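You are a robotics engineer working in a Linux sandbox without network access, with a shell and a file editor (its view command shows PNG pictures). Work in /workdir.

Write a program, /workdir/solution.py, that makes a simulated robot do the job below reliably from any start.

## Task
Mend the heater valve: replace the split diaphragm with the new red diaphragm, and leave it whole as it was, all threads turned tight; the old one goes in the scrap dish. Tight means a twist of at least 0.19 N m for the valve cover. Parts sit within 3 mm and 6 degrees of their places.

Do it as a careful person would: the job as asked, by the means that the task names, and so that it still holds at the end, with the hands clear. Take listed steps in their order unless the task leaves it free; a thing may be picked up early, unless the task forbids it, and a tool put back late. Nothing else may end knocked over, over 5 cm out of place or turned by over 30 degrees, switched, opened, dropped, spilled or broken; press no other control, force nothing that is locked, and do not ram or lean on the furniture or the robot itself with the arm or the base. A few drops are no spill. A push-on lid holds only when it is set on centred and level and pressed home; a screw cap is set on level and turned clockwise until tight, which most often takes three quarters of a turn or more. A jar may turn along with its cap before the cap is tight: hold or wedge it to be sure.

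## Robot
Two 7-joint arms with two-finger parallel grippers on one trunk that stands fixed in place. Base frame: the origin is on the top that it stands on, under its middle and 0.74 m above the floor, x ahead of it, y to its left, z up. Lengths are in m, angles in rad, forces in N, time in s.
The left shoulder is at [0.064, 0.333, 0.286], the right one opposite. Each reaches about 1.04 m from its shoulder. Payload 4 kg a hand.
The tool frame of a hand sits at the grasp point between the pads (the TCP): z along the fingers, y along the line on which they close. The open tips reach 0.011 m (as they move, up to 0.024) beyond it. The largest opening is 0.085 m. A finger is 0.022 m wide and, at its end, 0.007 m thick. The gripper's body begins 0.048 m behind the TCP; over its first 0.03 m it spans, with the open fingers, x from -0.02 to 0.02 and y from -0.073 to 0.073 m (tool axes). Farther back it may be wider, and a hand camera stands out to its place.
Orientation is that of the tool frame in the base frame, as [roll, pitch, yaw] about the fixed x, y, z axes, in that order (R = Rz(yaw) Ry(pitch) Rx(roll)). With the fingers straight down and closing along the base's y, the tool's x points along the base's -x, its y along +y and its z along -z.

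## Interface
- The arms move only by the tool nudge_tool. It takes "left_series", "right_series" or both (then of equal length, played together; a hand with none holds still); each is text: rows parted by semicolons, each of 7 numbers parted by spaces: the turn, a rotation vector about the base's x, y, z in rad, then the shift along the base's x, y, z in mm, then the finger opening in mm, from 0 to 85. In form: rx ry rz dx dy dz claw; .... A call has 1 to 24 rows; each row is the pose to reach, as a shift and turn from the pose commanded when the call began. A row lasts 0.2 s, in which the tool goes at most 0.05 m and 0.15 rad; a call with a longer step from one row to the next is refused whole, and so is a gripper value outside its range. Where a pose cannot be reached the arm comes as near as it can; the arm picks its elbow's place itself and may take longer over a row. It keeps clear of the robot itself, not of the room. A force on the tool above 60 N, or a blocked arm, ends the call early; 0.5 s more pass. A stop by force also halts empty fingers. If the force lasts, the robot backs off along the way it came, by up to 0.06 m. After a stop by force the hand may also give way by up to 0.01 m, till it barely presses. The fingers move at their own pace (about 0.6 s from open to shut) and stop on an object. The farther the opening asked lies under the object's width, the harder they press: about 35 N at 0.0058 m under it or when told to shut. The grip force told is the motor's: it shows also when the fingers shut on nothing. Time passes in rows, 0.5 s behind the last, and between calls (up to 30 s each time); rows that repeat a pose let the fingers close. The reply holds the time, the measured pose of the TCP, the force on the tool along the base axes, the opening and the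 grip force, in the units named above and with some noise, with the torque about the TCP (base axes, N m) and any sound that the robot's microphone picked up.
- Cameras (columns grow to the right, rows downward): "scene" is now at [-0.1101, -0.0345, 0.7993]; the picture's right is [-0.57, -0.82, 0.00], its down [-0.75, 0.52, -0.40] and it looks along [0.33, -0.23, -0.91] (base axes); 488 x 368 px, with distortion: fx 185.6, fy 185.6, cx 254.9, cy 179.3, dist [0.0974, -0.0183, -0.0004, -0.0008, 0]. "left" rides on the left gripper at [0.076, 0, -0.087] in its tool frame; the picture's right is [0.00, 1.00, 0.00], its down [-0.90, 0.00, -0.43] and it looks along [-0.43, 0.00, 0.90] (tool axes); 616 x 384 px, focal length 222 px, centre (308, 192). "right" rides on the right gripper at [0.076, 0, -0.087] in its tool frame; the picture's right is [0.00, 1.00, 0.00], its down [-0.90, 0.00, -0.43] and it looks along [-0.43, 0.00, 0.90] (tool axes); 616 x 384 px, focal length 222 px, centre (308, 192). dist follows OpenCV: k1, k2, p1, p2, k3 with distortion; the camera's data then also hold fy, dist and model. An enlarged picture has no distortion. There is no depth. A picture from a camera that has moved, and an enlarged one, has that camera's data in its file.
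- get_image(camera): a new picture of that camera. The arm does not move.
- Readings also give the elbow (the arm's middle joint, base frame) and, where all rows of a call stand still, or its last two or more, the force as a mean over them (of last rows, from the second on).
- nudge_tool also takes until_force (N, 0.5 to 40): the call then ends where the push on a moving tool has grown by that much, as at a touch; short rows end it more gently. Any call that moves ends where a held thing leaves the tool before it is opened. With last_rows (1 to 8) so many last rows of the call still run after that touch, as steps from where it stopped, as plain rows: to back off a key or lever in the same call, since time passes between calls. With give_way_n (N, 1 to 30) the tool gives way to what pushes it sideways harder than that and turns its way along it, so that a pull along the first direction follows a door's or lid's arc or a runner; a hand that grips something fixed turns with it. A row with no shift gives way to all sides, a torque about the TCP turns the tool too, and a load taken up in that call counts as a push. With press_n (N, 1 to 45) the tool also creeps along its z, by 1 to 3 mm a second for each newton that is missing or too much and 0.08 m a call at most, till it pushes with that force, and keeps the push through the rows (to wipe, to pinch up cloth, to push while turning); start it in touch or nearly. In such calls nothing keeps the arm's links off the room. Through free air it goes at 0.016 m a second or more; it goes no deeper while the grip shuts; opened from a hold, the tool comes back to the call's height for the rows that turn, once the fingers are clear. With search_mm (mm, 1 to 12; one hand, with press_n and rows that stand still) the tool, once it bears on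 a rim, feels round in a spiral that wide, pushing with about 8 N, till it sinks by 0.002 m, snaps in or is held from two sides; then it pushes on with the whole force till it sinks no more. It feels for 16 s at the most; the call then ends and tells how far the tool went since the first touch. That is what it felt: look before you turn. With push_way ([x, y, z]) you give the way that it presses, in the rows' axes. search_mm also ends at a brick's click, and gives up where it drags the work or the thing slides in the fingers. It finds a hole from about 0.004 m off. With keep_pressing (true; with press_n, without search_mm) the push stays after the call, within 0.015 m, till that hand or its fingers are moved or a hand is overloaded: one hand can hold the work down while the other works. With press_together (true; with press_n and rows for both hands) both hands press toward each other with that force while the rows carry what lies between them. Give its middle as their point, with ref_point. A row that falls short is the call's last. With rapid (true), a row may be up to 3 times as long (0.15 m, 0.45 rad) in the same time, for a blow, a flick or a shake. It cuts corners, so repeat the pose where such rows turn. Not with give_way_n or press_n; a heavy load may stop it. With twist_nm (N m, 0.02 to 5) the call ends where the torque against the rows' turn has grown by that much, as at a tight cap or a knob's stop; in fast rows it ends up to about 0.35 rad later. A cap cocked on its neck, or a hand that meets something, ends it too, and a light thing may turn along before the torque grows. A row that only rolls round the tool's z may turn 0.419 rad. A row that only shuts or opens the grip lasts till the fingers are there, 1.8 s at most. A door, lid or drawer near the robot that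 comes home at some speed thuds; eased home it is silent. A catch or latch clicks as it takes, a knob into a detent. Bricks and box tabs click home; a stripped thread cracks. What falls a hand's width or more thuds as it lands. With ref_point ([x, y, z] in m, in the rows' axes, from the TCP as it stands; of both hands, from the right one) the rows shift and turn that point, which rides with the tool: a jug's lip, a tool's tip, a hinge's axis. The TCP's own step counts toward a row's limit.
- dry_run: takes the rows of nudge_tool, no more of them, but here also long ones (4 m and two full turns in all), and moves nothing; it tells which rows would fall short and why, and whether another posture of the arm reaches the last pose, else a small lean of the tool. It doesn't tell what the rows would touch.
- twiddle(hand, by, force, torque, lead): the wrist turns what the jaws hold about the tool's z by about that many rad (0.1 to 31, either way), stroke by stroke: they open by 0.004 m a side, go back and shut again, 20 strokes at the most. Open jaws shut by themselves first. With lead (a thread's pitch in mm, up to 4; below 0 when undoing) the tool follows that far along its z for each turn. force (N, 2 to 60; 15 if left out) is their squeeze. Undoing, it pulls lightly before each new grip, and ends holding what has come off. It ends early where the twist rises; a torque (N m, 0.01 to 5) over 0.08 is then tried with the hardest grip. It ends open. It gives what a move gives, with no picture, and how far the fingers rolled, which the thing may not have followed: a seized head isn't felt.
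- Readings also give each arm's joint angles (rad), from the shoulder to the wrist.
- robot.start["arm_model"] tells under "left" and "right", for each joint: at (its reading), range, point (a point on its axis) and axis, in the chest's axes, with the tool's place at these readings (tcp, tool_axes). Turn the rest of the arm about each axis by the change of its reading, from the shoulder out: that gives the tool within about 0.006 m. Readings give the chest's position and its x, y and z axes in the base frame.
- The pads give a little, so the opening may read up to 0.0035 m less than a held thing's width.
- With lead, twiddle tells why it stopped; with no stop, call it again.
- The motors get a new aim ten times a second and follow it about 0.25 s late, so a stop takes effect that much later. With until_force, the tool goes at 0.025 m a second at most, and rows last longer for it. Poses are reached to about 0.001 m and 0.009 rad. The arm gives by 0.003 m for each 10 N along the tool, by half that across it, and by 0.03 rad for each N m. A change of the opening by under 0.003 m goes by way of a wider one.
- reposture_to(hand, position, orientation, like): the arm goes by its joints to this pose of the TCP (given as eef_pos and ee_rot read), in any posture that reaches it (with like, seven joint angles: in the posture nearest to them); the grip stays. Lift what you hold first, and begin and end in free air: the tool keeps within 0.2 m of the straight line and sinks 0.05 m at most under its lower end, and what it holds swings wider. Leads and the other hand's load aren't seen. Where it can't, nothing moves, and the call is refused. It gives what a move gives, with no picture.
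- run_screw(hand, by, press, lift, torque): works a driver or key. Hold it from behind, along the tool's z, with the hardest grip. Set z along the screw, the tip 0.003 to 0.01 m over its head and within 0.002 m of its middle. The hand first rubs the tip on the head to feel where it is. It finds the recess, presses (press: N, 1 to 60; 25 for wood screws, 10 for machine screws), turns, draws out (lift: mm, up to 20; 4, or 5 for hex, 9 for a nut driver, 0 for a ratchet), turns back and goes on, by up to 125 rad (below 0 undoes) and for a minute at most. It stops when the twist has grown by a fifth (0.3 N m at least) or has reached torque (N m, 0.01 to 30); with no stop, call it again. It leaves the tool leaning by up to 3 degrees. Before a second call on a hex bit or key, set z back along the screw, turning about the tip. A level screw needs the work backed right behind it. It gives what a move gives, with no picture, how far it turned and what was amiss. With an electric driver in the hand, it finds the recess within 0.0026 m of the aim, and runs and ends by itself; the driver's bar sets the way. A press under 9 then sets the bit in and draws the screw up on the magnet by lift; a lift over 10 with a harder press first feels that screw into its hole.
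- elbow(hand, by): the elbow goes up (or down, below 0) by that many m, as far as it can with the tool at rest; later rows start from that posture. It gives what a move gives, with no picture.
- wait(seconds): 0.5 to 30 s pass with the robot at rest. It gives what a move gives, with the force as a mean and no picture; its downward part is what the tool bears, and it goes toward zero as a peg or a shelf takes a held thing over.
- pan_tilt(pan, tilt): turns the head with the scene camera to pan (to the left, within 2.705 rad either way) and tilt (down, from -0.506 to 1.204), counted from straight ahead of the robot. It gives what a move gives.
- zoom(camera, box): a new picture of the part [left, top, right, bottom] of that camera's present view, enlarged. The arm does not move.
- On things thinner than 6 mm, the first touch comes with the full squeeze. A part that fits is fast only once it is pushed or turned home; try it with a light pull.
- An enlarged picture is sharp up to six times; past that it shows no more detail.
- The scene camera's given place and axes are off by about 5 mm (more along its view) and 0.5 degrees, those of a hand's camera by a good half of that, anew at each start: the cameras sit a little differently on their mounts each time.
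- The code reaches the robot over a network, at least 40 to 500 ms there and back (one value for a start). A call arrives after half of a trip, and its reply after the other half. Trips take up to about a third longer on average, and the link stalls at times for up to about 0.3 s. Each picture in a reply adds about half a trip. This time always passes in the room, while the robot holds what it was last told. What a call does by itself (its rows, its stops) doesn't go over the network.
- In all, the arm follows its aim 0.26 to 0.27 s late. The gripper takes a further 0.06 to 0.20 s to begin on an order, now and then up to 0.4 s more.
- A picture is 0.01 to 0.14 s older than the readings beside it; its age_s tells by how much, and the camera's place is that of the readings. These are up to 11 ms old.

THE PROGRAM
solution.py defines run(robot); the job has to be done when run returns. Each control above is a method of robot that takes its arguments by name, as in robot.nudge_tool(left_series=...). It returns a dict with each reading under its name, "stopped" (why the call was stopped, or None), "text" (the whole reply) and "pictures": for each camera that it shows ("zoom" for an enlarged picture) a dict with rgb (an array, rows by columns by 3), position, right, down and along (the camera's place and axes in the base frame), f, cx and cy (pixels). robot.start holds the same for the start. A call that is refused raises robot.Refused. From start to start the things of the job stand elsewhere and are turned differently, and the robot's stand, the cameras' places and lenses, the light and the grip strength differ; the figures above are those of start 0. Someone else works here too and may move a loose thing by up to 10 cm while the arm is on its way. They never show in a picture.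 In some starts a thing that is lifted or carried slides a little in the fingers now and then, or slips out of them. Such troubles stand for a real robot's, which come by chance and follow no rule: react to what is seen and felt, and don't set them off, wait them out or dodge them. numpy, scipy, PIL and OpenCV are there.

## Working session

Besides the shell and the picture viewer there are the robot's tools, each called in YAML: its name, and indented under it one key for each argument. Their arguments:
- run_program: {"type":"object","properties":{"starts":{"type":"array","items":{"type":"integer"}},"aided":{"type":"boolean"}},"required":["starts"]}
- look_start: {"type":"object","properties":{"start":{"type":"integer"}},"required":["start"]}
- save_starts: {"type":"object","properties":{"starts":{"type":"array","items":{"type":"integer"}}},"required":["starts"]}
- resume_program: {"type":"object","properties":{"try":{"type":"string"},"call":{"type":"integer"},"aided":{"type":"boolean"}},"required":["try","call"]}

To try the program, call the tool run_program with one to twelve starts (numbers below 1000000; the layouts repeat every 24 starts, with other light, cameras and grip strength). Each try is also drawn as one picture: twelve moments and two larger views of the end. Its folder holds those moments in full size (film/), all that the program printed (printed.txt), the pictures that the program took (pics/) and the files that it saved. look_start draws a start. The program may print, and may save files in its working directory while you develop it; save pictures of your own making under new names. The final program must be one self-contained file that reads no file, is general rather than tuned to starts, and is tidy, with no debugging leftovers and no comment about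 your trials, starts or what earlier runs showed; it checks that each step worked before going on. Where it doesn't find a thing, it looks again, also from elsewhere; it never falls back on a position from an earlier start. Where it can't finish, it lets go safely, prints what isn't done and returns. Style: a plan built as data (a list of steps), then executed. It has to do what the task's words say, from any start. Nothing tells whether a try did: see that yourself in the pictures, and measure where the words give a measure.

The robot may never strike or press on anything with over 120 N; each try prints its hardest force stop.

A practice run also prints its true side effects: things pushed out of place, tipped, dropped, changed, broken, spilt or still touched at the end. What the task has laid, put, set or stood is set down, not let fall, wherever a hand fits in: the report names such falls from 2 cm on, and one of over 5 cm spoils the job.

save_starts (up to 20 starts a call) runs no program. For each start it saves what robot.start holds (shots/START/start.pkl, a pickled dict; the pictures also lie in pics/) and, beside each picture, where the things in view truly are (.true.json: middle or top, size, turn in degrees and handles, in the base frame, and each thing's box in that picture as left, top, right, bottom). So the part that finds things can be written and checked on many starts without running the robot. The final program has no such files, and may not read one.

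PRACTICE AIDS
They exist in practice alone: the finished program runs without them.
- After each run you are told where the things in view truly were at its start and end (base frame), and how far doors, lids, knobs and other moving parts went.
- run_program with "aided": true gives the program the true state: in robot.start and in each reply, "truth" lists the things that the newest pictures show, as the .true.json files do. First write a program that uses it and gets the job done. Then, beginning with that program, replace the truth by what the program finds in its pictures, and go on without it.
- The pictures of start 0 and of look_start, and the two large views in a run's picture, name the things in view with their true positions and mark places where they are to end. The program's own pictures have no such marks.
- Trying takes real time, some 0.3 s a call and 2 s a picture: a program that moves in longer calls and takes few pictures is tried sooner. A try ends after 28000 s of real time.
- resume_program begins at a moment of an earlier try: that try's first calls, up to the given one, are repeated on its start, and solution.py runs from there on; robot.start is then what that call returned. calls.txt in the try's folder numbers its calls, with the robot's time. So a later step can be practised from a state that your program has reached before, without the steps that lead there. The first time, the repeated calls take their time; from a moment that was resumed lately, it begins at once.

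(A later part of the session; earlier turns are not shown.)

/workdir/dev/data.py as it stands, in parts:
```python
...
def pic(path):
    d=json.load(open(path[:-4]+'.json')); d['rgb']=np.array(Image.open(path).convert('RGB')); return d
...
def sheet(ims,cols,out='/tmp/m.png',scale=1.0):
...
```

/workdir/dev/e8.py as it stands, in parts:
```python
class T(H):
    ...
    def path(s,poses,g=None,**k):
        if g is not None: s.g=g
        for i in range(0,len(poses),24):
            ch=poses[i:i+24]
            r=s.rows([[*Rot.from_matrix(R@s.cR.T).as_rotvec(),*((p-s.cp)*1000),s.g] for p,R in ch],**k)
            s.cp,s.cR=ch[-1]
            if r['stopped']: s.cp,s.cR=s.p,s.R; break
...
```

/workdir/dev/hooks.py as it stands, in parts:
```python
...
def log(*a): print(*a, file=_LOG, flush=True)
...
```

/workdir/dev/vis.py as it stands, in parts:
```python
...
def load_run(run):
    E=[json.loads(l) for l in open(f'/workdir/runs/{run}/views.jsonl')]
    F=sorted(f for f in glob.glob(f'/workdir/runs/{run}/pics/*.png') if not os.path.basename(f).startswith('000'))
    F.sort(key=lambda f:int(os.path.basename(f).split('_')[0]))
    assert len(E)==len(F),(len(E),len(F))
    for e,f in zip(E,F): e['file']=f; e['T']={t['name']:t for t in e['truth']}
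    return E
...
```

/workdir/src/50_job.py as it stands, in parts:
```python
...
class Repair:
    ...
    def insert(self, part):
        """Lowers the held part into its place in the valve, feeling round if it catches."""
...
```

run_program:
  starts: [37,38]
  aided: true

```text
start 37: the program ran to its end; ended at 366 s after 224 calls; force stops 0; side effects: va pusher is still touched; picture: runs/016_start37/film.png
truly, at the start (base frame, m): heater valve middle [0.355, 0.179, 0.028], turned 172.0 degrees; red diaphragm middle [0.249, 0.075, 0.009], turned 108.0 degrees; push pin middle [0.355, 0.179, 0.081], turned 172.0 degrees; valve cover middle [0.355, 0.179, 0.072], turned 172.0 degrees; scrap top [0.135, 0.167, 0.004], turned -178.0 degrees; heater valve leaflet middle [0.304, -0.107, 0.133], turned -170.0 degrees; repair mat middle [0.585, 0.137, 0.004], turned -178.0 degrees; scrap dish middle [0.135, 0.167, 0.01], turned -178.0 degrees
truly, at the end (base frame, m): heater valve middle [0.355, 0.179, 0.028], turned -97.0 degrees; red diaphragm middle [0.356, 0.18, 0.059], turned 140.0 degrees; push pin middle [0.523, 0.168, 0.071], turned -82.0 degrees; valve cover middle [0.455, 0.318, 0.027], turned -7.0 degrees; split diaphragm middle [0.134, 0.17, 0.013], turned -166.0 degrees; scrap top [0.135, 0.167, 0.004], turned -178.0 degrees; repair mat middle [0.585, 0.137, 0.004], turned -178.0 degrees; heater valve leaflet middle [0.304, -0.107, 0.133], turned -170.0 degrees; scrap dish middle [0.135, 0.167, 0.01], turned -178.0 degrees
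unscrew the cover: the valve cover does not come away
put the push pin aside: the push pin slipped out of the fingers
fit the push pin: the push pin is not seen in the fingers
fit the push pin: the push pin is not seen in the fingers
fit the push pin: the push pin is not seen in the fingers
fit the push pin: the push pin is not seen in the fingers
fit the push pin: the push pin is not seen in the fingers
fit the push pin: the push pin is not seen in the fingers
let go safely: the push pin is not seen in the fingers
let go safely: the push pin is not seen in the fingers
let go safely: the push pin is not seen in the fingers
let go safely: the push pin is not seen in the fingers
let go safely: the push pin is not seen in the fingers
let go safely: the push pin is not seen in the fingers
Not done: fit the push pin; screw the cover on tight; take the hand clear

start 38: the program ran to its end; ended at 352 s after 185 calls; force stops 0; side effects: none; picture: runs/016_start38/film.png
truly, at the start (base frame, m): heater valve middle [0.346, -0.283, 0.028], turned -53.0 degrees; red diaphragm middle [0.252, -0.151, 0.015], turned -122.0 degrees; push pin middle [0.346, -0.283, 0.081], turned -53.0 degrees; valve cover middle [0.346, -0.283, 0.072], turned -53.0 degrees; scrap top [0.398, -0.475, 0.004], turned -71.0 degrees; heater valve leaflet middle [0.435, -0.095, 0.133], turned -45.0 degrees; scrap dish middle [0.398, -0.475, 0.01], turned -71.0 degrees
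truly, at the end (base frame, m): heater valve middle [0.346, -0.288, 0.028], turned -50.0 degrees; red diaphragm middle [0.252, -0.151, 0.015], turned -122.0 degrees; push pin middle [0.346, -0.288, 0.081], turned -49.0 degrees; valve cover middle [0.609, -0.337, 0.028], turned -176.0 degrees; split diaphragm middle [0.346, -0.288, 0.059], turned -50.0 degrees; scrap top [0.398, -0.475, 0.004], turned -71.0 degrees; scrap dish middle [0.398, -0.475, 0.01], turned -71.0 degrees; heater valve leaflet middle [0.437, -0.093, 0.133], turned -44.0 degrees
unscrew the cover: the valve cover does not come away
put the cover aside: the valve cover slipped out of the fingers
put the cover aside: the valve cover could not be measured
put the cover aside: the valve cover could not be measured
put the cover aside: the valve cover could not be measured
put the cover aside: the valve cover could not be measured
put the cover aside: the valve cover could not be measured
Not done: put the cover aside; put the push pin aside; lay the split diaphragm in the scrap dish; fit the red diaphragm; fit the push pin; screw the cover on tight; take the hand clear
```

```bash
cd /workdir; cat > dev/lg.sh <<'EOF'
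#!/bin/bash
# lg.sh run from to : compact log
sed -n "${2:-1},${3:-\$}p" /workdir/runs/$1/log.txt | sed -E "s/ q\[.*\]//; s/; the commanded pose is now the measured one//; s/stopped in row/row/; s/ \((left|right) hand\)//; s/, /,/g; s/'//g; s/nudge //" | cut -c1-${W:-210}
EOF
chmod +x dev/lg.sh; grep -n -E "^==|^!!" runs/016_start37/log.txt | cut -c1-120 | head -20; dev/lg.sh 016_start37 | sed -n '/== unscrew/,/== put the cover/p' | head -120
```

```text
1:== look over the table
19:== check the hand's camera
43:== unscrew the cover
62:!! Trouble('the valve cover does not come away') ['unscrew_cover', 'take_up']
65:== unscrew the cover
135:== put the cover aside
146:== put the push pin aside
160:!! Trouble('the push pin slipped out of the fingers') ['put_aside', 'set_aside', 'set_down', 'travel', 'play']
163:== put the push pin aside
185:== lay the split diaphragm in the scrap dish
210:== fit the red diaphragm
237:== fit the push pin
264:!! Trouble('the push pin is not seen in the fingers') ['fit_in', 'insert', 'check_hold']
266:== fit the push pin
271:!! Trouble('the push pin is not seen in the fingers') ['fit_in', 'insert', 'check_hold']
273:== fit the push pin
278:!! Trouble('the push pin is not seen in the fingers') ['fit_in', 'insert', 'check_hold']
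280:== fit the push pin
285:!! Trouble('the push pin is not seen in the fingers') ['fit_in', 'insert', 'check_hold']
287:== fit the push pin
== unscrew the cover
  25 l x22  t59.5 p[355.2,178.8,150.4] y-120 l0.1 F[-0.4,-0.5,0.1] M[0.05,0.02,0.03]  w0.085 g0.1 
  26 zoom left
    fit valve  q0.78 at[354.8,178.7,-0.2] tilt0.0 err[-0.2,-0.3,-0.2] T0 
  27 l x1  t60.9 p[355.2,178.7,150.2] y-120 l-0.0 F[-0.4,0.0,-0.5] M[0.02,0.01,0.0]  w0.0534 g0.1 
  28 l x10 {until_force: 8} t63.5 p[355.3,178.9,103.0] y-120 l-0.0 F[-0.6,0.9,-0.1] M[-0.02,-0.02,0.01]  w0.0534 g0.1 
  29 zoom left
    fit valve  q0.75 at[354.7,178.8,-0.2] tilt0.0 err[-0.3,-0.2,-0.2] T0 
  30 l x2  t65.2 p[354.9,179.0,102.1] y-120 l0.0 F[-0.4,-0.1,0.3] M[-0.01,-0.01,0.04]  w0.0328 g22.1 
  31 l x1  t66.0 p[354.9,179.0,102.1] y-120 l0.0 F[-0.5,-0.1,6.3] M[0.02,0.05,0.02]  w0.0328 g21.8 
  32 l x13  t69.2 p[354.6,179.2,100.1] y-75 l0.0 F[-1.7,0.1,3.5] M[-0.02,-0.01,-0.17]  w0.0307 g22.1 
  33 l x1  t70.8 p[353.9,179.6,100.7] y-75 l0.1 F[-1.0,0.1,-6.7] M[0.01,0.0,0.06]  w0.0304 g21.2 
  34 l x19  t75.2 p[354.9,179.1,102.3] y60 l0.2 F[-1.2,0.2,-2.6] M[0.0,0.05,-0.01]  w0.0304 g21.6 
  35 l x4  t76.6 p[354.8,179.1,102.4] y60 l0.2 F[0.8,0.5,-4.6] M[0.03,0.0,0.06]  w0.0304 g20.6 
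  36 l x5  t78.2 p[354.7,178.8,103.7] y60 l0.2 F[-0.4,-0.1,-6.5] M[-0.01,0.0,0.0]  w0.0304 g21.0 
  37 l x1  t79.0 p[354.5,179.1,102.4] y60 l0.2 F[0.1,-0.4,-5.4] M[-0.05,0.0,0.02]  w0.0304 g21.5 
    caught  -> False 0.0s
  38 l x6 {until_force: 9} t81.6 p[354.5,178.6,115.7] y60 l-0.1 F[0.3,0.7,-11.9] M[-0.02,0.04,0.0]  w0.0304 g21.2 
  39 l x4  t83.0 p[354.4,179.2,103.4] y60 l-0.1 F[-0.2,-1.1,-12.5] M[-0.01,0.0,-0.01]  w0.0304 g21.7 
!! Trouble(the valve cover does not come away) [unscrew_cover,take_up]
  40 l x2  t84.2 p[354.4,179.1,103.5] y60 l-0.1 F[0.1,0.4,0.2] M[0.02,-0.01,-0.01]  w0.0532 g0.2 
  41 l x7  t86.2 p[354.8,179.2,170.0] y60 l-0.2 F[0.8,-0.3,-0.4] M[-0.01,-0.01,-0.03]  w0.0532 g0.1 
== unscrew the cover
  42 l x24  t91.8 p[355.4,179.2,153.2] y-95 l0.2 F[0.6,-0.3,0.6] M[0.01,-0.01,0.01]  w0.0532 g0.1 
  43 l x4  t93.2 p[354.9,178.6,150.6] y-120 l0.1 F[-0.4,-0.2,-0.5] M[0.01,0.03,0.01]  w0.0532 g0.1 
  44 zoom left
    fit valve  q0.90 at[355.7,178.8,0.2] tilt0.0 err[0.7,-0.2,0.2] T0 
  45 l x1  t94.5 p[354.9,178.6,150.7] y-120 l0.1 F[0.0,1.2,-0.5] M[0.0,0.01,0.0]  w0.0532 g0.1 
  46 l x10 {until_force: 8} t97.1 p[356.1,179.0,103.0] y-120 l0.1 F[-1.3,-0.3,0.8] M[0.0,0.04,-0.01]  w0.0532 g0.0 
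  47 zoom left
    fit valve  q0.84 at[355.7,179.0,0.2] tilt0.0 err[0.7,-0.0,0.2] T0 
  48 l x2  t98.8 p[355.4,179.1,103.3] y-120 l0.0 F[-2.1,1.7,1.5] M[-0.01,0.06,0.05]  w0.0303 g22.2 
  49 l x1  t99.6 p[355.4,179.1,103.3] y-120 l0.0 F[-3.7,2.3,8.8] M[0.03,0.14,-0.03]  w0.0303 g21.7 
  50 l x13  t102.8 p[355.4,179.1,103.1] y-75 l0.2 F[-4.0,1.8,8.2] M[0.01,0.04,-0.07]  w0.0303 g21.8 
  51 l x1  t103.6 p[355.4,179.1,103.1] y-75 l0.2 F[-2.9,1.8,1.1] M[-0.01,0.01,-0.01]  w0.0303 g21.6 
  52 l x19  t108.0 p[355.2,178.9,103.9] y60 l0.2 F[-3.5,1.2,1.2] M[-0.06,-0.05,-0.02]  w0.0303 g22.0 
  53 l x4  t109.4 p[355.2,178.9,103.9] y60 l0.2 F[-3.8,0.7,0.8] M[-0.02,-0.06,-0.02]  w0.0303 g21.8 
  54 l x5  t111.0 p[355.2,178.9,103.9] y60 l0.3 F[-3.4,-1.1,-4.6] M[-0.05,-0.02,-0.01]  w0.0303 g21.6 
  55 l x1  t111.8 p[355.2,178.9,103.9] y60 l0.3 F[-2.2,-2.2,0.6] M[0.02,0.03,-0.01]  w0.0303 g21.3 
    caught  -> True 0.0s
  56 l x2  t113.0 p[355.7,179.2,103.9] y60 l0.2 F[-0.3,0.3,0.1] M[0.02,-0.01,0.02]  w0.0532 g0.0 
  57 l x24  t118.5 p[355.9,179.0,104.0] y-106 l0.2 F[0.1,-0.8,0.8] M[0.0,-0.01,-0.01]  w0.0532 g0.2 
  58 l x2  t119.5 p[356.0,178.7,103.8] y-120 l0.2 F[0.3,-0.1,0.3] M[0.01,0.02,-0.01]  w0.0532 g0.1 
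  59 l x2  t120.9 p[355.2,178.9,103.8] y-120 l0.1 F[-3.6,0.4,0.1] M[0.0,-0.1,0.01]  w0.0302 g22.1 
  60 l x24  t126.3 p[355.2,179.4,104.9] y46 l0.2 F[-2.5,1.6,0.4] M[0.01,-0.04,-0.05]  w0.0302 g22.2 
  61 l x2  t127.3 p[355.2,179.4,105.0] y60 l0.2 F[-2.5,2.0,0.4] M[-0.01,-0.02,-0.05]  w0.0302 g21.9 
  62 l x4  t128.7 p[355.2,179.4,105.0] y60 l0.2 F[-1.8,1.1,0.3] M[0.0,-0.04,-0.04]  w0.0302 g21.3 
  63 l x5  t130.3 p[355.2,179.4,105.0] y60 l0.2 F[-2.6,0.5,-5.3] M[-0.03,-0.01,0.04]  w0.0302 g21.7 
  64 l x1  t131.1 p[355.2,179.4,105.0] y60 l0.2 F[-0.9,0.9,-0.2] M[0.02,0.01,0.02]  w0.0302 g21.8 
    caught  -> True 0.0s
  65 l x2  t132.5 p[355.6,179.3,105.1] y60 l0.2 F[-0.9,0.1,-0.4] M[0.02,0.0,-0.01]  w0.0531 g0.1 
  66 l x24  t137.9 p[356.2,179.1,105.6] y-106 l0.1 F[-0.4,0.2,-0.5] M[-0.02,-0.01,0.0]  w0.0531 g0.1 
  67 l x2  t138.9 p[356.0,179.0,105.1] y-120 l0.1 F[-0.2,1.0,0.6] M[0.01,0.02,0.01]  w0.0531 g0.1 
  68 l x2  t140.3 p[355.4,179.5,104.8] y-120 l-0.0 F[-3.2,0.1,0.3] M[0.01,-0.01,0.01]  w0.0301 g22.2 
  69 l x24  t145.8 p[355.2,179.1,105.9] y46 l0.4 F[-3.8,-0.8,0.3] M[0.02,0.0,0.02]  w0.0301 g21.3 
  70 l x2  t146.8 p[355.3,178.9,106.0] y60 l0.1 F[-4.1,-0.9,0.0] M[-0.06,0.01,-0.05]  w0.0301 g22.2 
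  71 l x4  t148.2 p[355.3,178.9,106.0] y60 l0.1 F[-3.4,-0.6,1.0] M[-0.1,0.08,0.0]  w0.0301 g21.6 
  72 l x5  t149.8 p[355.3,178.9,106.0] y60 l0.1 F[-3.6,-1.0,-5.7] M[-0.13,0.0,-0.04]  w0.0301 g21.6 
  73 l x1  t150.6 p[355.3,178.9,106.0] y60 l0.1 F[-3.1,-1.3,0.4] M[-0.1,0.04,-0.01]  w0.0301 g22.2 
    caught  -> True 0.0s
  74 l x2  t151.8 p[356.4,178.9,106.4] y60 l-0.0 F[0.5,-0.7,0.1] M[0.0,0.0,0.0]  w0.0531 g0.0 
  75 l x24  t157.2 p[356.1,178.7,106.2] y-106 l0.2 F[-1.4,0.2,-0.6] M[0.02,0.01,-0.01]  w0.0531 g0.1 
  76 l x2  t158.2 p[356.1,178.8,105.9] y-120 l0.1 F[-0.7,-1.0,0.0] M[0.02,-0.03,-0.01]  w0.0531 g0.0 
  77 l x2  t159.6 p[355.4,179.1,106.1] y-120 l0.1 F[-2.0,0.9,-0.2] M[-0.04,-0.02,0.02]  w0.0306 g22.0 
  78 l x24  t165.3 p[355.2,179.1,107.0] y46 l0.1 F[-2.8,2.6,0.0] M[0.05,-0.01,-0.01]  w0.0306 g21.6 
  79 l x2  t166.3 p[355.2,179.2,107.1] y60 l0.1 F[-3.2,0.5,1.0] M[-0.04,-0.02,-0.03]  w0.0306 g22.0 
  80 l x4  t167.7 p[355.2,179.2,107.1] y60 l0.1 F[-4.0,0.2,1.4] M[-0.03,-0.02,-0.07]  w0.0306 g21.8 
  81 l x5  t169.3 p[355.3,179.1,107.2] y60 l0.1 F[-1.5,0.7,-6.4] M[-0.05,0.02,0.0]  w0.0306 g21.8 
  82 l x1  t170.1 p[355.2,179.2,107.1] y60 l0.1 F[-2.1,0.6,0.1] M[0.05,0.01,0.01]  w0.0306 g21.8 
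    caught  -> True 0.0s
  83 l x2  t171.5 p[355.6,179.1,107.1] y60 l0.1 F[-0.2,-0.3,-0.4] M[0.0,0.0,0.01]  w0.0533 g0.0 
  84 l x24  t176.9 p[356.8,179.2,106.6] y-106 l0.1 F[0.2,1.1,-0.9] M[-0.01,0.0,0.01]  w0.0533 g0.1 
  85 l x2  t177.9 p[356.3,179.3,107.5] y-120 l0.1 F[-0.9,-0.1,-0.1] M[0.0,0.01,0.04]  w0.0533 g0.0 
  86 l x2  t179.3 p[355.6,179.9,107.6] y-120 l0.1 F[-1.7,1.5,1.2] M[-0.02,-0.01,-0.01]  w0.0305 g22.0 
  87 l x24  t184.8 p[355.4,178.8,108.4] y46 l0.2 F[-2.5,0.0,0.6] M[0.02,0.11,-0.03]  w0.0305 g21.9 
  88 l x2  t185.8 p[355.3,178.9,108.4] y60 l0.2 F[-3.1,-1.4,0.4] M[0.05,0.15,0.0]  w0.0305 g21.7 
  89 l x4  t187.2 p[355.3,178.9,108.4] y60 l0.2 F[-3.4,-1.1,1.7] M[0.02,0.16,-0.02]  w0.0305 g22.1 
  90 l x5  t188.8 p[355.2,178.8,109.2] y60 l0.3 F[-3.0,-0.9,-2.5] M[-0.04,0.12,0.0]  w0.0305 g21.4 
  91 l x1  t189.6 p[355.3,179.0,108.3] y60 l0.2 F[-3.0,-2.0,-0.1] M[-0.06,0.15,0.01]  w0.0305 g21.8 
    caught  -> True 0.0s
  92 l x2  t191.0 p[356.7,179.6,108.2] y60 l0.2 F[1.1,0.1,-0.2] M[0.0,0.01,-0.03]  w0.0534 g0.1 
  93 l x24  t196.4 p[356.6,178.5,107.8] y-106 l0.2 F[-0.2,0.3,0.3] M[0.04,0.0,0.02]  w0.0534 g0.1 
  94 l x2  t197.4 p[356.1,178.6,108.0] y-120 l0.2 F[0.6,0.2,-0.4] M[0.0,0.03,0.01]  w0.0534 g0.1 
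  95 l x2  t198.8 p[355.6,178.9,108.1] y-120 l0.2 F[-2.6,0.6,0.8] M[0.03,0.06,-0.01]  w0.0304 g21.3 
  96 l x24  t204.2 p[355.8,179.1,108.1] y46 l-0.0 F[-1.7,1.9,-0.2] M[0.06,0.03,0.04]  w0.0304 g21.7 
  97 l x2  t205.3 p[356.0,179.2,108.2] y60 l0.1 F[-2.7,1.6,-0.6] M[0.0,0.14,0.02]  w0.0304 g22.0 
  98 l x4  t206.7 p[356.0,179.2,108.2] y60 l0.1 F[-4.2,0.5,0.0] M[0.03,0.07,-0.02]  w0.0304 g22.0 
  99 l x5  t208.3 p[355.7,179.2,110.1] y60 l-0.0 F[-0.3,0.1,-2.0] M[0.0,-0.02,0.05]  w0.0304 g21.5 
  100 l x1  t209.1 p[355.8,179.4,108.7] y60 l-0.0 F[-0.2,0.3,-2.5] M[0.0,-0.01,-0.02]  w0.0304 g21.5 
    caught  -> False 0.0s
  101 l x6 {until_force: 9} t210.9 p[356.2,179.0,120.6] y60 l-0.0 F[-0.4,-1.4,-1.1] M[0.0,0.03,-0.02]  w0.0304 g22.1 
  102 l x6  t212.7 p[356.1,179.6,184.5] y60 l0.1 F[0.5,-0.9,-2.2] M[-0.01,-0.01,-0.01] foot[356.0,179.5,126.4] w0.0304 g22.0 
== put the cover aside
```

View /workdir/runs/016_start37/film.png

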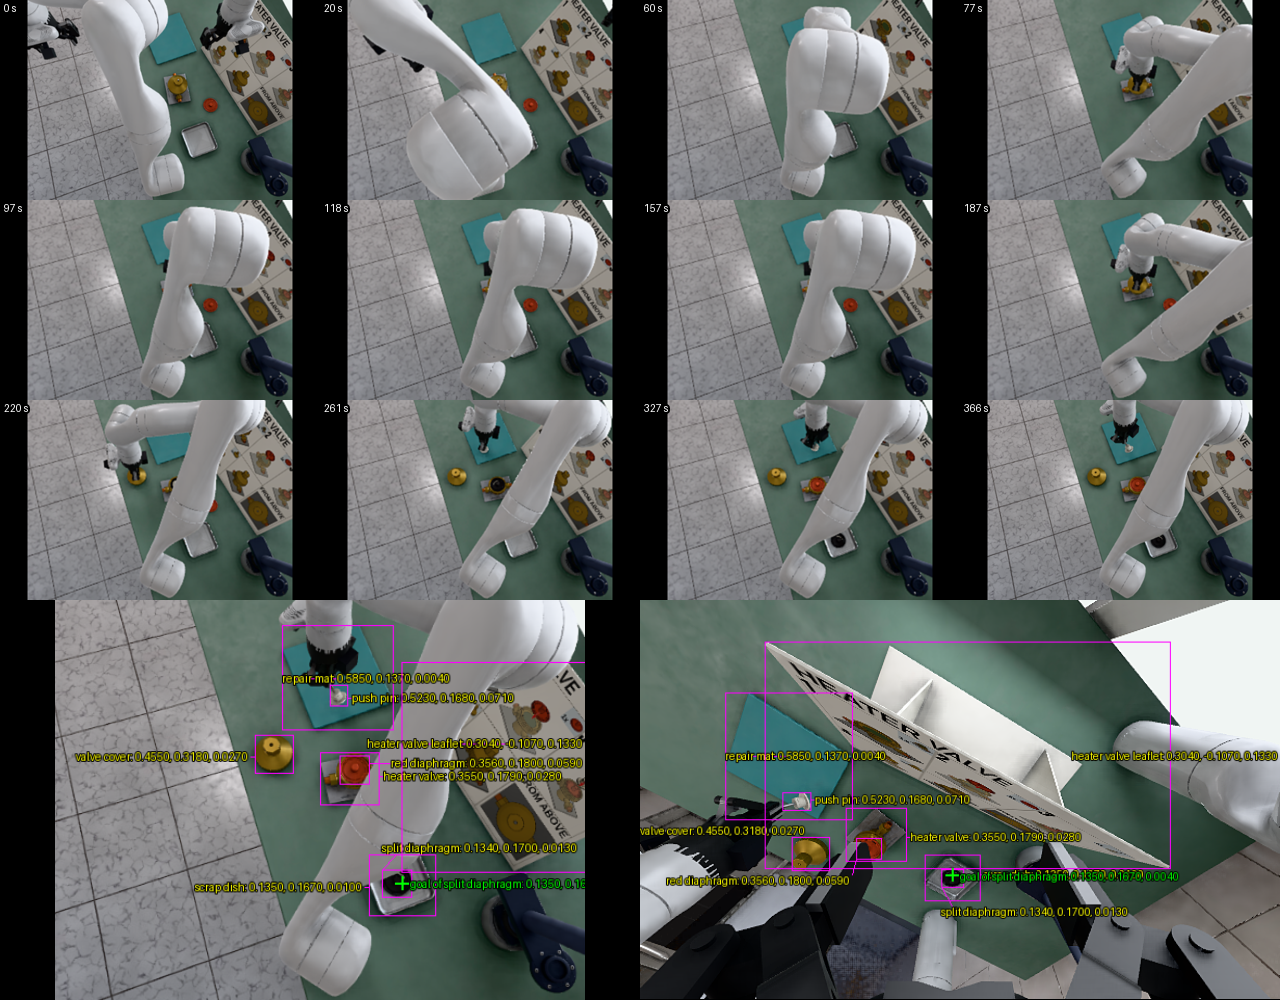

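```bash
cd /workdir; dev/lg.sh 016_start37 146 184; echo ...; dev/lg.sh 016_start37 222 272
```

```text
== put the push pin aside
  110 l x7  t227.6 p[356.0,179.3,162.4] y53 l-0.4 F[0.0,0.4,-0.5] M[-0.02,-0.02,0.0]  w0.0531 g0.1 
  111 zoom left
    fit valve  q0.85 at[355.8,179.3,0.0] tilt0.0 err[0.8,0.3,0.0] T0 
  112 l x1  t229.3 p[356.7,179.5,162.3] y53 l-0.3 F[-0.2,0.0,0.4] M[0.01,0.0,0.0]  w0.0279 g0.1 
  113 l x13 {until_force: 8} t232.5 p[355.8,179.8,99.1] y53 l-0.3 F[0.3,-0.9,-0.1] M[-0.02,-0.02,0.0]  w0.0279 g0.1 
  114 zoom left
    fit valve  q0.88 at[355.8,179.6,0.0] tilt0.0 err[0.8,0.6,0.0] T0 
  115 l x2  t234.2 p[355.8,179.7,99.3] y53 l-0.3 F[-0.4,-0.1,0.5] M[0.0,0.01,-0.04]  w0.0061 g20.7 
  116 l x6 {until_force: 9} t236.1 p[355.1,179.5,110.8] y53 l-0.3 F[-0.3,0.6,-0.8] M[-0.02,0.02,0.05]  w0.0061 g20.9 
  117 l x2  t237.1 p[354.5,180.1,130.4] y53 l-0.2 F[0.2,0.8,-0.6] M[-0.01,-0.01,0.04] foot[354.3,180.1,84.1] w0.0061 g20.4 
  118 get_image left
    free_place  -> [0.534 0.174 0.008] 0.4s
  119 l x13  t241.1 p[533.6,174.4,106.0] y60 l-0.3 F[-0.6,-1.4,-0.1] M[0.01,0.03,0.02] foot[533.8,174.2,59.7] w0.0021 g2.7 
!! Trouble(the push pin slipped out of the fingers) [put_aside,set_aside,set_down,travel,play]
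  120 l x2  t242.6 p[533.6,174.3,105.9] y60 l-0.4 F[-0.4,-0.2,0.9] M[0.05,0.0,0.02]  w0.0537 g0.2 
  121 l x7  t244.7 p[533.7,174.3,170.1] y60 l-0.4 F[-0.2,-0.1,0.0] M[-0.02,-0.04,0.01]  w0.0537 g0.0 
== put the push pin aside
  122 l x3  t246.1 p[534.7,175.6,109.2] y60 l-0.2 F[0.5,-0.4,-0.5] M[-0.02,0.06,-0.01]  w0.0537 g0.0 
  123 zoom left
    fit push pin  q1.00 at[535.5,171.7,6.7] tilt1.3 err[0.5,-0.3,-1.3] T0 
  124 l x1  t247.9 p[536.4,173.6,116.5] y60 l0.9 F[-1.1,-0.5,-0.1] M[-0.01,0.01,0.0]  w0.0278 g0.0 
  125 l x13 {until_force: 8} t251.1 p[535.2,173.0,52.2] y60 l0.9 F[0.3,-0.2,-0.5] M[0.04,0.01,-0.01]  w0.0278 g0.1 
  126 zoom left
    fit push pin  q0.83 at[535.8,171.6,6.7] tilt1.3 err[0.8,-0.4,-1.3] T0 
  127 l x1  t252.1 p[536.9,172.1,52.9] y60 l0.9 F[-0.5,-1.3,0.4] M[0.0,0.03,-0.01]  w0.0278 g0.1 
  128 l x2  t253.5 p[536.9,172.1,52.7] y60 l0.9 F[0.0,0.5,0.1] M[0.01,0.01,0.06]  w0.0058 g20.6 
  129 l x6 {until_force: 9} t255.4 p[537.5,172.5,65.1] y60 l0.9 F[0.4,-0.8,-0.8] M[-0.02,-0.02,0.0]  w0.0058 g20.1 
  130 l x4  t256.8 p[537.1,171.2,106.7] y60 l0.9 F[0.8,0.5,-0.3] M[-0.03,-0.01,-0.01] foot[536.4,170.4,60.7] w0.0058 g20.3 
  131 get_image left
    free_place  -> [0.534 0.174 0.008] 0.4s
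  132 l x1  t258.6 p[534.3,173.8,106.2] y60 l-0.8 F[-0.5,0.4,-0.6] M[0.02,0.02,0.01] foot[534.5,174.1,60.2] w0.0058 g20.1 
  133 zoom left
    fit push pin hand q1.00 at[535.4,174.0,60.8] tilt0.1 err[1.4,-0.0,-1.2] T2 inhand[0.1,0.8,45.4] a-0.9
  134 l x9 {until_force: 4} t261.2 p[533.6,174.2,60.5] y60 l-1.1 F[-0.3,-0.7,-0.4] M[0.0,0.01,-0.01] foot[534.7,174.7,15.1] w0.0058 g20.3 
  135 l x14 {until_force: 3} t263.9 p[532.8,173.8,53.3] y60 l-1.1 F[0.1,0.5,0.0] M[-0.01,0.05,-0.04] foot[533.9,174.3,7.9] w0.0058 g21.5 STOP row 10: the force on the tool changed by as much as was asked; the c
    lower 0.002 -> 0.007930999081532268 0.0s
  136 l x2  t265.4 p[532.7,173.8,53.2] y60 l-1.1 F[0.1,0.0,0.5] M[0.05,0.05,0.01]  w0.0278 g0.0 
  137 l x7  t267.4 p[532.0,173.6,116.3] y60 l-1.1 F[0.2,-0.6,0.1] M[0.01,0.0,-0.01]  w0.0278 g0.0 
...
  165 zoom left
    fit red diaphragm hand q1.00 at[248.8,74.3,59.2] tilt0.4 err[0.8,-0.7,-0.8] T1 inhand[3.6,0.3,32.6] a8.8
  166 l x6  t307.8 p[298.9,165.1,106.3] y15 l8.4 F[0.3,-0.1,0.5] M[0.01,-0.06,-0.01] foot[297.8,164.5,73.5] w0.0142 g22.2 
  167 zoom left
    fit valve  q0.79 at[355.0,179.2,0.0] tilt0.0 err[-0.0,0.2,0.0] T0 
  168 l x3  t309.4 p[355.7,179.8,107.3] y22 l8.8 F[-0.7,-0.9,-0.7] M[0.0,0.0,-0.02] foot[354.5,178.9,74.5] w0.0142 g22.2 
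  169 zoom left
    fit red diaphragm hand q1.00 at[354.4,178.3,74.3] tilt0.3 err[0.4,-0.7,-0.7] T1 inhand[3.3,0.7,32.9] a8.6
  170 l x3  t311.1 p[355.9,180.0,93.1] y22 l8.5 F[0.4,0.8,-0.2] M[0.03,0.01,-0.02] foot[354.7,178.7,60.1] w0.0142 g21.9 
  171 l x15 {until_force: 3} t314.8 p[356.0,180.4,82.1] y22 l8.4 F[0.5,0.3,0.5] M[0.01,0.0,-0.01] foot[354.8,179.2,49.0] w0.0142 g22.0 STOP row 15: the force on the tool changed by as much as was asked; the com
    lower 0.046 -> 0.04904815806612739 0.0s
  172 l x2  t316.0 p[356.0,180.4,82.1] y22 l8.4 F[-0.9,-0.1,1.0] M[0.03,0.0,0.03]  w0.0359 g0.1 
  173 l x5  t317.6 p[355.8,180.6,122.5] y22 l8.3 F[-0.2,1.1,0.6] M[0.0,0.01,0.01]  w0.0359 g0.0 
  174 zoom left
    fit red diaphragm  q0.96 at[355.1,179.8,50.4] tilt0.8 err[0.1,-0.2,0.4] T0 
== fit the push pin
  175 l x6  t319.9 p[534.3,175.1,116.2] y30 l0.1 F[-0.6,0.0,-0.6] M[0.01,0.01,0.04]  w0.0359 g0.1 
  176 zoom left
    fit push pin  q0.00 at[533.9,174.3,7.9] tilt0.0 err[0.9,47.3,-0.1] T0 
    spot push pin -> [534.0,134.0,4.0] 0.1s
    fit push pin  q0.96 at[533.1,126.3,6.4] tilt2.3 err[0.1,-0.7,-1.6] T0 
  177 l x2  t321.5 p[533.5,128.5,115.6] y23 l2.2 F[0.1,-0.1,-0.7] M[-0.01,0.0,0.0]  w0.0359 g0.0 
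  178 zoom left
    fit push pin  q1.00 at[533.3,127.1,7.0] tilt0.8 err[0.3,0.1,-1.0] T0 
  179 l x1  t323.3 p[532.9,128.2,116.3] y23 l1.0 F[0.7,0.3,-0.6] M[-0.01,-0.02,-0.01]  w0.0281 g0.0 
  180 l x13 {until_force: 8} t326.5 p[533.8,128.0,53.4] y23 l1.0 F[-0.1,0.6,1.1] M[-0.02,-0.01,-0.02]  w0.0281 g0.0 
  181 zoom left
    fit push pin  q0.85 at[532.8,126.7,7.0] tilt0.8 err[-0.2,-0.3,-1.0] T0 
  182 l x1  t327.6 p[533.5,127.5,53.4] y23 l1.0 F[0.3,-0.3,0.2] M[0.06,0.02,0.03]  w0.0281 g0.0 
  183 l x2  t329.0 p[533.5,127.5,53.4] y23 l1.0 F[0.4,-0.2,0.8] M[0.0,0.02,-0.02]  w0.0059 g19.9 
  184 l x6 {until_force: 9} t330.8 p[533.1,127.5,65.2] y23 l1.0 F[-0.1,-0.5,-1.6] M[0.02,0.0,-0.01]  w0.0059 g20.1 
  185 l x4  t332.2 p[532.6,127.0,107.2] y23 l1.0 F[-0.4,-0.2,-0.3] M[0.01,0.01,0.01] foot[532.0,126.2,60.8] w0.0059 g20.4 
  186 zoom left
    fit push pin hand q1.00 at[532.9,126.5,61.6] tilt1.8 err[0.9,-0.5,-0.4] T1 inhand[0.8,0.1,45.6] a-0.8
  187 l x10  t335.2 p[346.9,126.0,131.6] y16 l-0.9 F[-0.5,0.0,-0.1] M[0.04,-0.02,-0.01] foot[348.4,126.3,86.0] w0.0059 g20.6 
  188 zoom left
    fit valve  q0.79 at[355.2,178.9,0.0] tilt0.0 err[0.2,-0.1,0.0] T0 
  189 l x3  t336.9 p[355.4,175.8,134.3] y23 l-0.6 F[0.7,-6.3,4.4] M[-0.42,-0.06,0.02] foot[357.1,175.2,88.7] w0.0097 g21.9 
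  190 zoom left
    fit push pin hand q0.04 at[357.1,175.1,89.5] tilt1.2 err[3.1,7.1,18.5] T23 inhand[0.8,0.2,44.8] a-0.6
    fit push pin hand q0.02 at[355.3,174.4,84.1] tilt1.4 err[1.3,6.4,13.1] T23 inhand[-1.2,0.0,50.2] a-1.3
    fit push pin hand q0.02 at[353.2,173.6,78.3] tilt2.1 err[-0.8,5.6,7.3] T23 inhand[-3.5,-0.2,55.9] a-2.3
!! Trouble(the push pin is not seen in the fingers) [fit_in,insert,check_hold]
  191 l x1  t338.4 p[355.1,176.2,134.3] y23 l-0.7 F[0.4,-6.3,5.1] M[-0.4,-0.03,0.0] foot[356.8,175.7,88.7] w0.0097 g22.0 
== fit the push pin
  192 zoom left
    fit push pin hand q0.03 at[357.3,175.8,89.5] tilt1.2 err[3.3,7.8,18.5] T23 inhand[1.3,0.2,44.9] a-0.4
    fit push pin hand q0.02 at[355.4,175.1,84.0] tilt1.2 err[1.4,7.1,13.0] T23 inhand[-0.8,0.0,50.3] a-1.2
    fit push pin hand q0.04 at[353.5,174.3,78.2] tilt1.8 err[-0.5,6.3,7.2] T23 inhand[-2.8,-0.1,56.1] a-2.0
!! Trouble(the push pin is not seen in the fingers) [fit_in,insert,check_hold]
  193 l x1  t339.9 p[355.0,176.3,134.2] y23 l-0.7 F[0.8,-5.9,4.9] M[-0.39,0.02,-0.01] foot[356.7,175.8,88.6] w0.0097 g22.1 
```

```bash
cd /workdir; dev/lg.sh 016_start38 | sed -n '/== unscrew/,/!!/p' | head -22; echo ...; dev/lg.sh 016_start38 | sed -n '/== put the cover/,$p' | head -36; cd runs/016_start38/pics; ls | grep png | sort -n | tr '\n' ' '
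```

```text
== unscrew the cover
  25 r x8  t64.9 p[346.8,-284.2,150.7] y-83 l-0.1 F[0.8,0.7,0.0] M[-0.01,0.0,0.02]  w0.0853 g0.1 
  26 zoom right
    fit valve  q0.78 at[345.9,-284.4,-0.4] tilt0.0 err[-0.1,-1.4,-0.4] T0 
  27 r x1  t67.5 p[345.8,-284.3,150.6] y-82 l-0.1 F[0.8,-0.2,0.3] M[0.0,0.03,-0.01]  w0.0533 g0.1 
  28 r x10 {until_force: 8} t70.5 p[346.2,-283.6,102.6] y-82 l-0.1 F[0.0,0.4,0.3] M[0.03,-0.03,0.01]  w0.0533 g0.1 
  29 zoom right
    fit valve  q0.74 at[345.8,-284.3,-0.4] tilt0.0 err[-0.2,-1.3,-0.4] T0 
  30 r x1  t72.5 p[346.0,-284.5,102.2] y-82 l-0.1 F[0.7,-0.3,-0.6] M[0.01,-0.02,-0.02]  w0.0533 g0.1 
  31 r x2  t74.8 p[345.9,-284.5,102.2] y-82 l-0.1 F[-0.6,0.1,0.0] M[0.0,0.0,0.0]  w0.0327 g36.5 
  32 r x1  t75.9 p[345.9,-284.5,102.2] y-82 l-0.1 F[-2.2,-0.5,8.6] M[0.0,0.04,-0.01]  w0.0327 g36.9 
  33 r x13  t79.5 p[346.9,-284.0,102.5] y-38 l-0.1 F[-0.7,3.0,7.6] M[-0.04,0.12,-0.05]  w0.0327 g36.8 
  34 r x1  t80.7 p[346.9,-284.0,102.6] y-38 l-0.1 F[0.4,3.1,-0.5] M[-0.04,0.05,-0.03]  w0.0327 g36.9 
  35 r x19  t85.6 p[344.5,-282.1,103.2] y97 l-0.3 F[-2.3,4.9,0.7] M[0.05,0.0,-0.01]  w0.0327 g36.1 
  36 r x4  t87.4 p[344.5,-282.2,103.2] y97 l-0.3 F[-1.4,4.6,0.6] M[0.05,-0.04,-0.02]  w0.0327 g36.6 
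  37 r x5  t89.4 p[344.4,-282.4,103.2] y98 l-0.3 F[-1.8,5.6,-5.0] M[0.07,0.0,-0.01]  w0.0327 g36.5 
  38 r x1  t90.6 p[344.4,-282.4,103.2] y98 l-0.3 F[-1.6,5.2,0.5] M[0.07,0.03,0.06]  w0.0327 g37.2 
    caught  -> True 0.0s
  39 r x2  t92.8 p[344.4,-282.4,103.2] y98 l-0.3 F[1.0,-0.2,-1.1] M[-0.01,-0.01,0.02]  w0.0529 g0.1 
  40 r x24  t98.6 p[345.9,-285.0,103.5] y-69 l-0.0 F[-0.3,0.1,-0.1] M[0.0,0.01,0.01]  w0.0529 g0.0 
  41 r x2  t99.9 p[345.7,-285.4,103.8] y-83 l0.1 F[0.1,0.1,0.2] M[-0.02,-0.03,0.01]  w0.0529 g0.0 
  42 r x2  t101.7 p[345.4,-285.7,103.6] y-83 l0.1 F[-2.5,-0.4,0.6] M[0.0,0.1,-0.01]  w0.0329 g37.4 
...
== put the cover aside
  96 get_image right
    free_place  -> [ 0.566 -0.418  0.   ] 0.4s
  97 r x17  t233.2 p[531.9,-384.4,184.6] y79 l0.4 F[0.1,0.3,0.2] M[-0.03,0.03,0.01] foot[531.6,-384.0,126.4] w0.0 g29.8 STOP row 13: the held thing left the tool
!! Trouble(the valve cover slipped out of the fingers) [put_aside,set_aside,set_down,travel,play]
  98 r x2  t235.2 p[531.6,-384.1,184.6] y79 l0.4 F[0.1,-1.1,-0.3] M[0.05,0.02,0.02]  w0.0532 g0.1 
  99 r x1  t236.4 p[531.5,-384.1,184.6] y79 l0.4 F[-0.2,-0.3,0.5] M[0.04,0.0,0.02]  w0.0532 g0.0 
== put the cover aside
  100 r x3  t238.2 p[531.0,-382.9,106.5] y75 l0.1 F[-0.3,0.4,0.1] M[-0.01,-0.03,-0.02]  w0.0532 g0.0 
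  101 zoom right
    fit valve cover  q0.00 at[531.6,-384.0,0.0] tilt0.0 err[-77.4,-47.0,-1.0] T119 
    spot valve cover -> None 0.2s
  102 get_image right
    spot valve cover -> [618.0,-346.0,4.0] 0.2s
  103 r x5  t242.3 p[617.2,-345.2,112.1] y75 l0.1 F[0.4,-0.3,-1.0] M[-0.01,-0.01,0.01]  w0.0532 g0.0 
  104 zoom right
    fit valve cover  q0.08 at[616.1,-335.3,5.3] tilt14.8 err[7.1,1.7,4.3] T119 
    spot valve cover -> [610.0,-354.0,4.0] 0.2s
    fit valve cover  q0.18 at[608.9,-343.4,10.2] tilt24.3 err[-0.1,-6.4,9.2] T119 
  105 get_image right
    spot valve cover -> [610.0,-354.0,4.0] 0.2s
  106 r x1  t246.1 p[609.1,-353.0,111.1] y75 l0.0 F[-0.6,-1.5,0.2] M[0.01,-0.03,0.0]  w0.0532 g0.1 
  107 zoom right
    fit valve cover  q0.24 at[609.6,-344.9,23.4] tilt22.7 err[0.6,-7.9,22.4] T119 
    spot valve cover -> [610.0,-354.0,4.0] 0.1s
    fit valve cover  q0.24 at[609.6,-344.9,23.4] tilt22.7 err[0.6,-7.9,22.4] T119 
  108 get_image right
    spot valve cover -> [610.0,-354.0,4.0] 0.2s
  109 r x1  t249.8 p[609.3,-353.0,111.1] y75 l0.0 F[0.3,-1.0,0.3] M[-0.02,-0.03,-0.02]  w0.0532 g0.2 
  110 zoom right
    fit valve cover  q0.23 at[609.2,-344.7,17.7] tilt23.4 err[0.2,-7.7,16.7] T119 
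    spot valve cover -> [610.0,-354.0,4.0] 0.2s
    fit valve cover  q0.23 at[609.2,-344.7,17.7] tilt23.4 err[0.2,-7.7,16.7] T119 
  111 get_image right
    spot valve cover -> [614.0,-354.0,4.0] 0.2s
  112 r x1  t253.6 p[614.0,-353.1,111.2] y75 l-0.0 F[0.1,-0.3,0.7] M[0.0,0.02,0.05]  w0.0532 g0.0 
000_left.png 000_right.png 000_scene.png 005_left.png 007_left.png 010_left.png 012_right.png 015_right.png 017_right.png 020_zoom.png 022_zoom.png 025_zoom.png 027_zoom.png 030_zoom.png 033_zoom.png 037_zoom.png 070_zoom.png 073_zoom.png 121_right.png 127_zoom.png 128_right.png 130_zoom.png 131_right.png 134_zoom.png 135_right.png 137_zoom.png 138_right.png 140_zoom.png 141_right.png 146_zoom.png 147_right.png 149_zoom.png 150_right.png 152_zoom.png 153_right.png 155_zoom.png 156_right.png 159_zoom.png 160_right.png 164_zoom.png 165_right.png 167_zoom.png 168_right.png 171_zoom.png 172_right.png 174_zoom.png 175_right.png 177_zoom.png 178_right.png 183_zoom.png 184_right.png 186_zoom.png 187_right.png 189_zoom.png 190_right.png 192_zoom.png 193_right.png 195_zoom.png 196_right.png 201_zoom.png 202_right.png 204_zoom.png 205_right.png 207_zoom.png 208_right.png 210_zoom.png 211_right.png 214_zoom.png 215_right.png 
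```

```bash
cd /workdir; python - <<'EOF'
import sys; sys.path.insert(0,'dev')
from vis import *
A=load_run('016_start37'); B=load_run('016_start38')
f=lambda E,n:[pic(e['file'])['rgb'] for e in E if e['n']==n][0]
sheet([f(A,186),f(A,188),f(A,190),f(B,96),f(B,102),f(B,107)],3)
print([e['T']['push pin'] for e in A if e['n'] in(188,190)]); print([e['T']['valve cover'] for e in B if e['n']==107])
EOF
grep -c . runs/016_start38/log.txt; dev/lg.sh 016_start38 | grep -B14 -m1 '!!'
```

```text
[{'name': 'push pin', 'centre': [0.346, 0.126, 0.095], 'size': [0.036, 0.036, 0.056], 'yaw': -101.0, 'tilt': 1, 'foot_top_z': [0.067, 0.123]}, {'name': 'push pin', 'centre': [0.354, 0.168, 0.099], 'size': [0.036, 0.036, 0.056], 'yaw': -95.0, 'tilt': 23, 'foot_top_z': [0.066, 0.132]}]
[{'name': 'valve cover', 'centre': [0.609, -0.337, 0.028], 'size': [0.075, 0.075, 0.054], 'yaw': -176.0, 'tilt': 119, 'foot_top_z': [-0.029, 0.084]}]
329
  38 r x1  t90.6 p[344.4,-282.4,103.2] y98 l-0.3 F[-1.6,5.2,0.5] M[0.07,0.03,0.06]  w0.0327 g37.2 
    caught  -> True 0.0s
  39 r x2  t92.8 p[344.4,-282.4,103.2] y98 l-0.3 F[1.0,-0.2,-1.1] M[-0.01,-0.01,0.02]  w0.0529 g0.1 
  40 r x24  t98.6 p[345.9,-285.0,103.5] y-69 l-0.0 F[-0.3,0.1,-0.1] M[0.0,0.01,0.01]  w0.0529 g0.0 
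  41 r x2  t99.9 p[345.7,-285.4,103.8] y-83 l0.1 F[0.1,0.1,0.2] M[-0.02,-0.03,0.01]  w0.0529 g0.0 
  42 r x2  t101.7 p[345.4,-285.7,103.6] y-83 l0.1 F[-2.5,-0.4,0.6] M[0.0,0.1,-0.01]  w0.0329 g37.4 
  43 r x24  t107.6 p[344.9,-281.6,104.4] y84 l-0.3 F[-3.1,4.0,0.0] M[0.04,-0.01,-0.06]  w0.0329 g36.8 
  44 r x2  t109.0 p[344.5,-282.0,104.4] y98 l-0.3 F[-5.0,3.9,1.0] M[0.07,-0.02,-0.07]  w0.0329 g36.5 
  45 r x4  t110.8 p[344.5,-282.0,104.4] y98 l-0.4 F[-5.5,4.9,1.5] M[0.08,-0.08,-0.03]  w0.0329 g36.9 
  46 r x5  t112.8 p[344.6,-282.3,104.6] y98 l-0.4 F[-3.5,4.7,-0.7] M[0.1,-0.01,-0.01]  w0.0329 g37.0 
  47 r x1  t114.0 p[344.5,-282.2,104.5] y98 l-0.4 F[-5.5,6.7,1.2] M[0.1,-0.03,-0.02]  w0.0329 g36.8 
    caught  -> False 0.0s
  48 r x6 {until_force: 9} t115.7 p[344.9,-284.7,104.6] y98 l-0.3 F[-2.0,-2.4,-1.6] M[-0.03,-0.01,0.05]  w0.0329 g36.5 STOP row 4: the force on the tool changed by as much as was asked; the commanded pose now l
  49 r x1  t116.8 p[345.2,-284.2,104.8] y98 l0.4 F[-5.0,-3.1,0.3] M[-0.04,0.03,0.02]  w0.0326 g36.6 
!! Trouble(the valve cover does not come away) [unscrew_cover,take_up]
```

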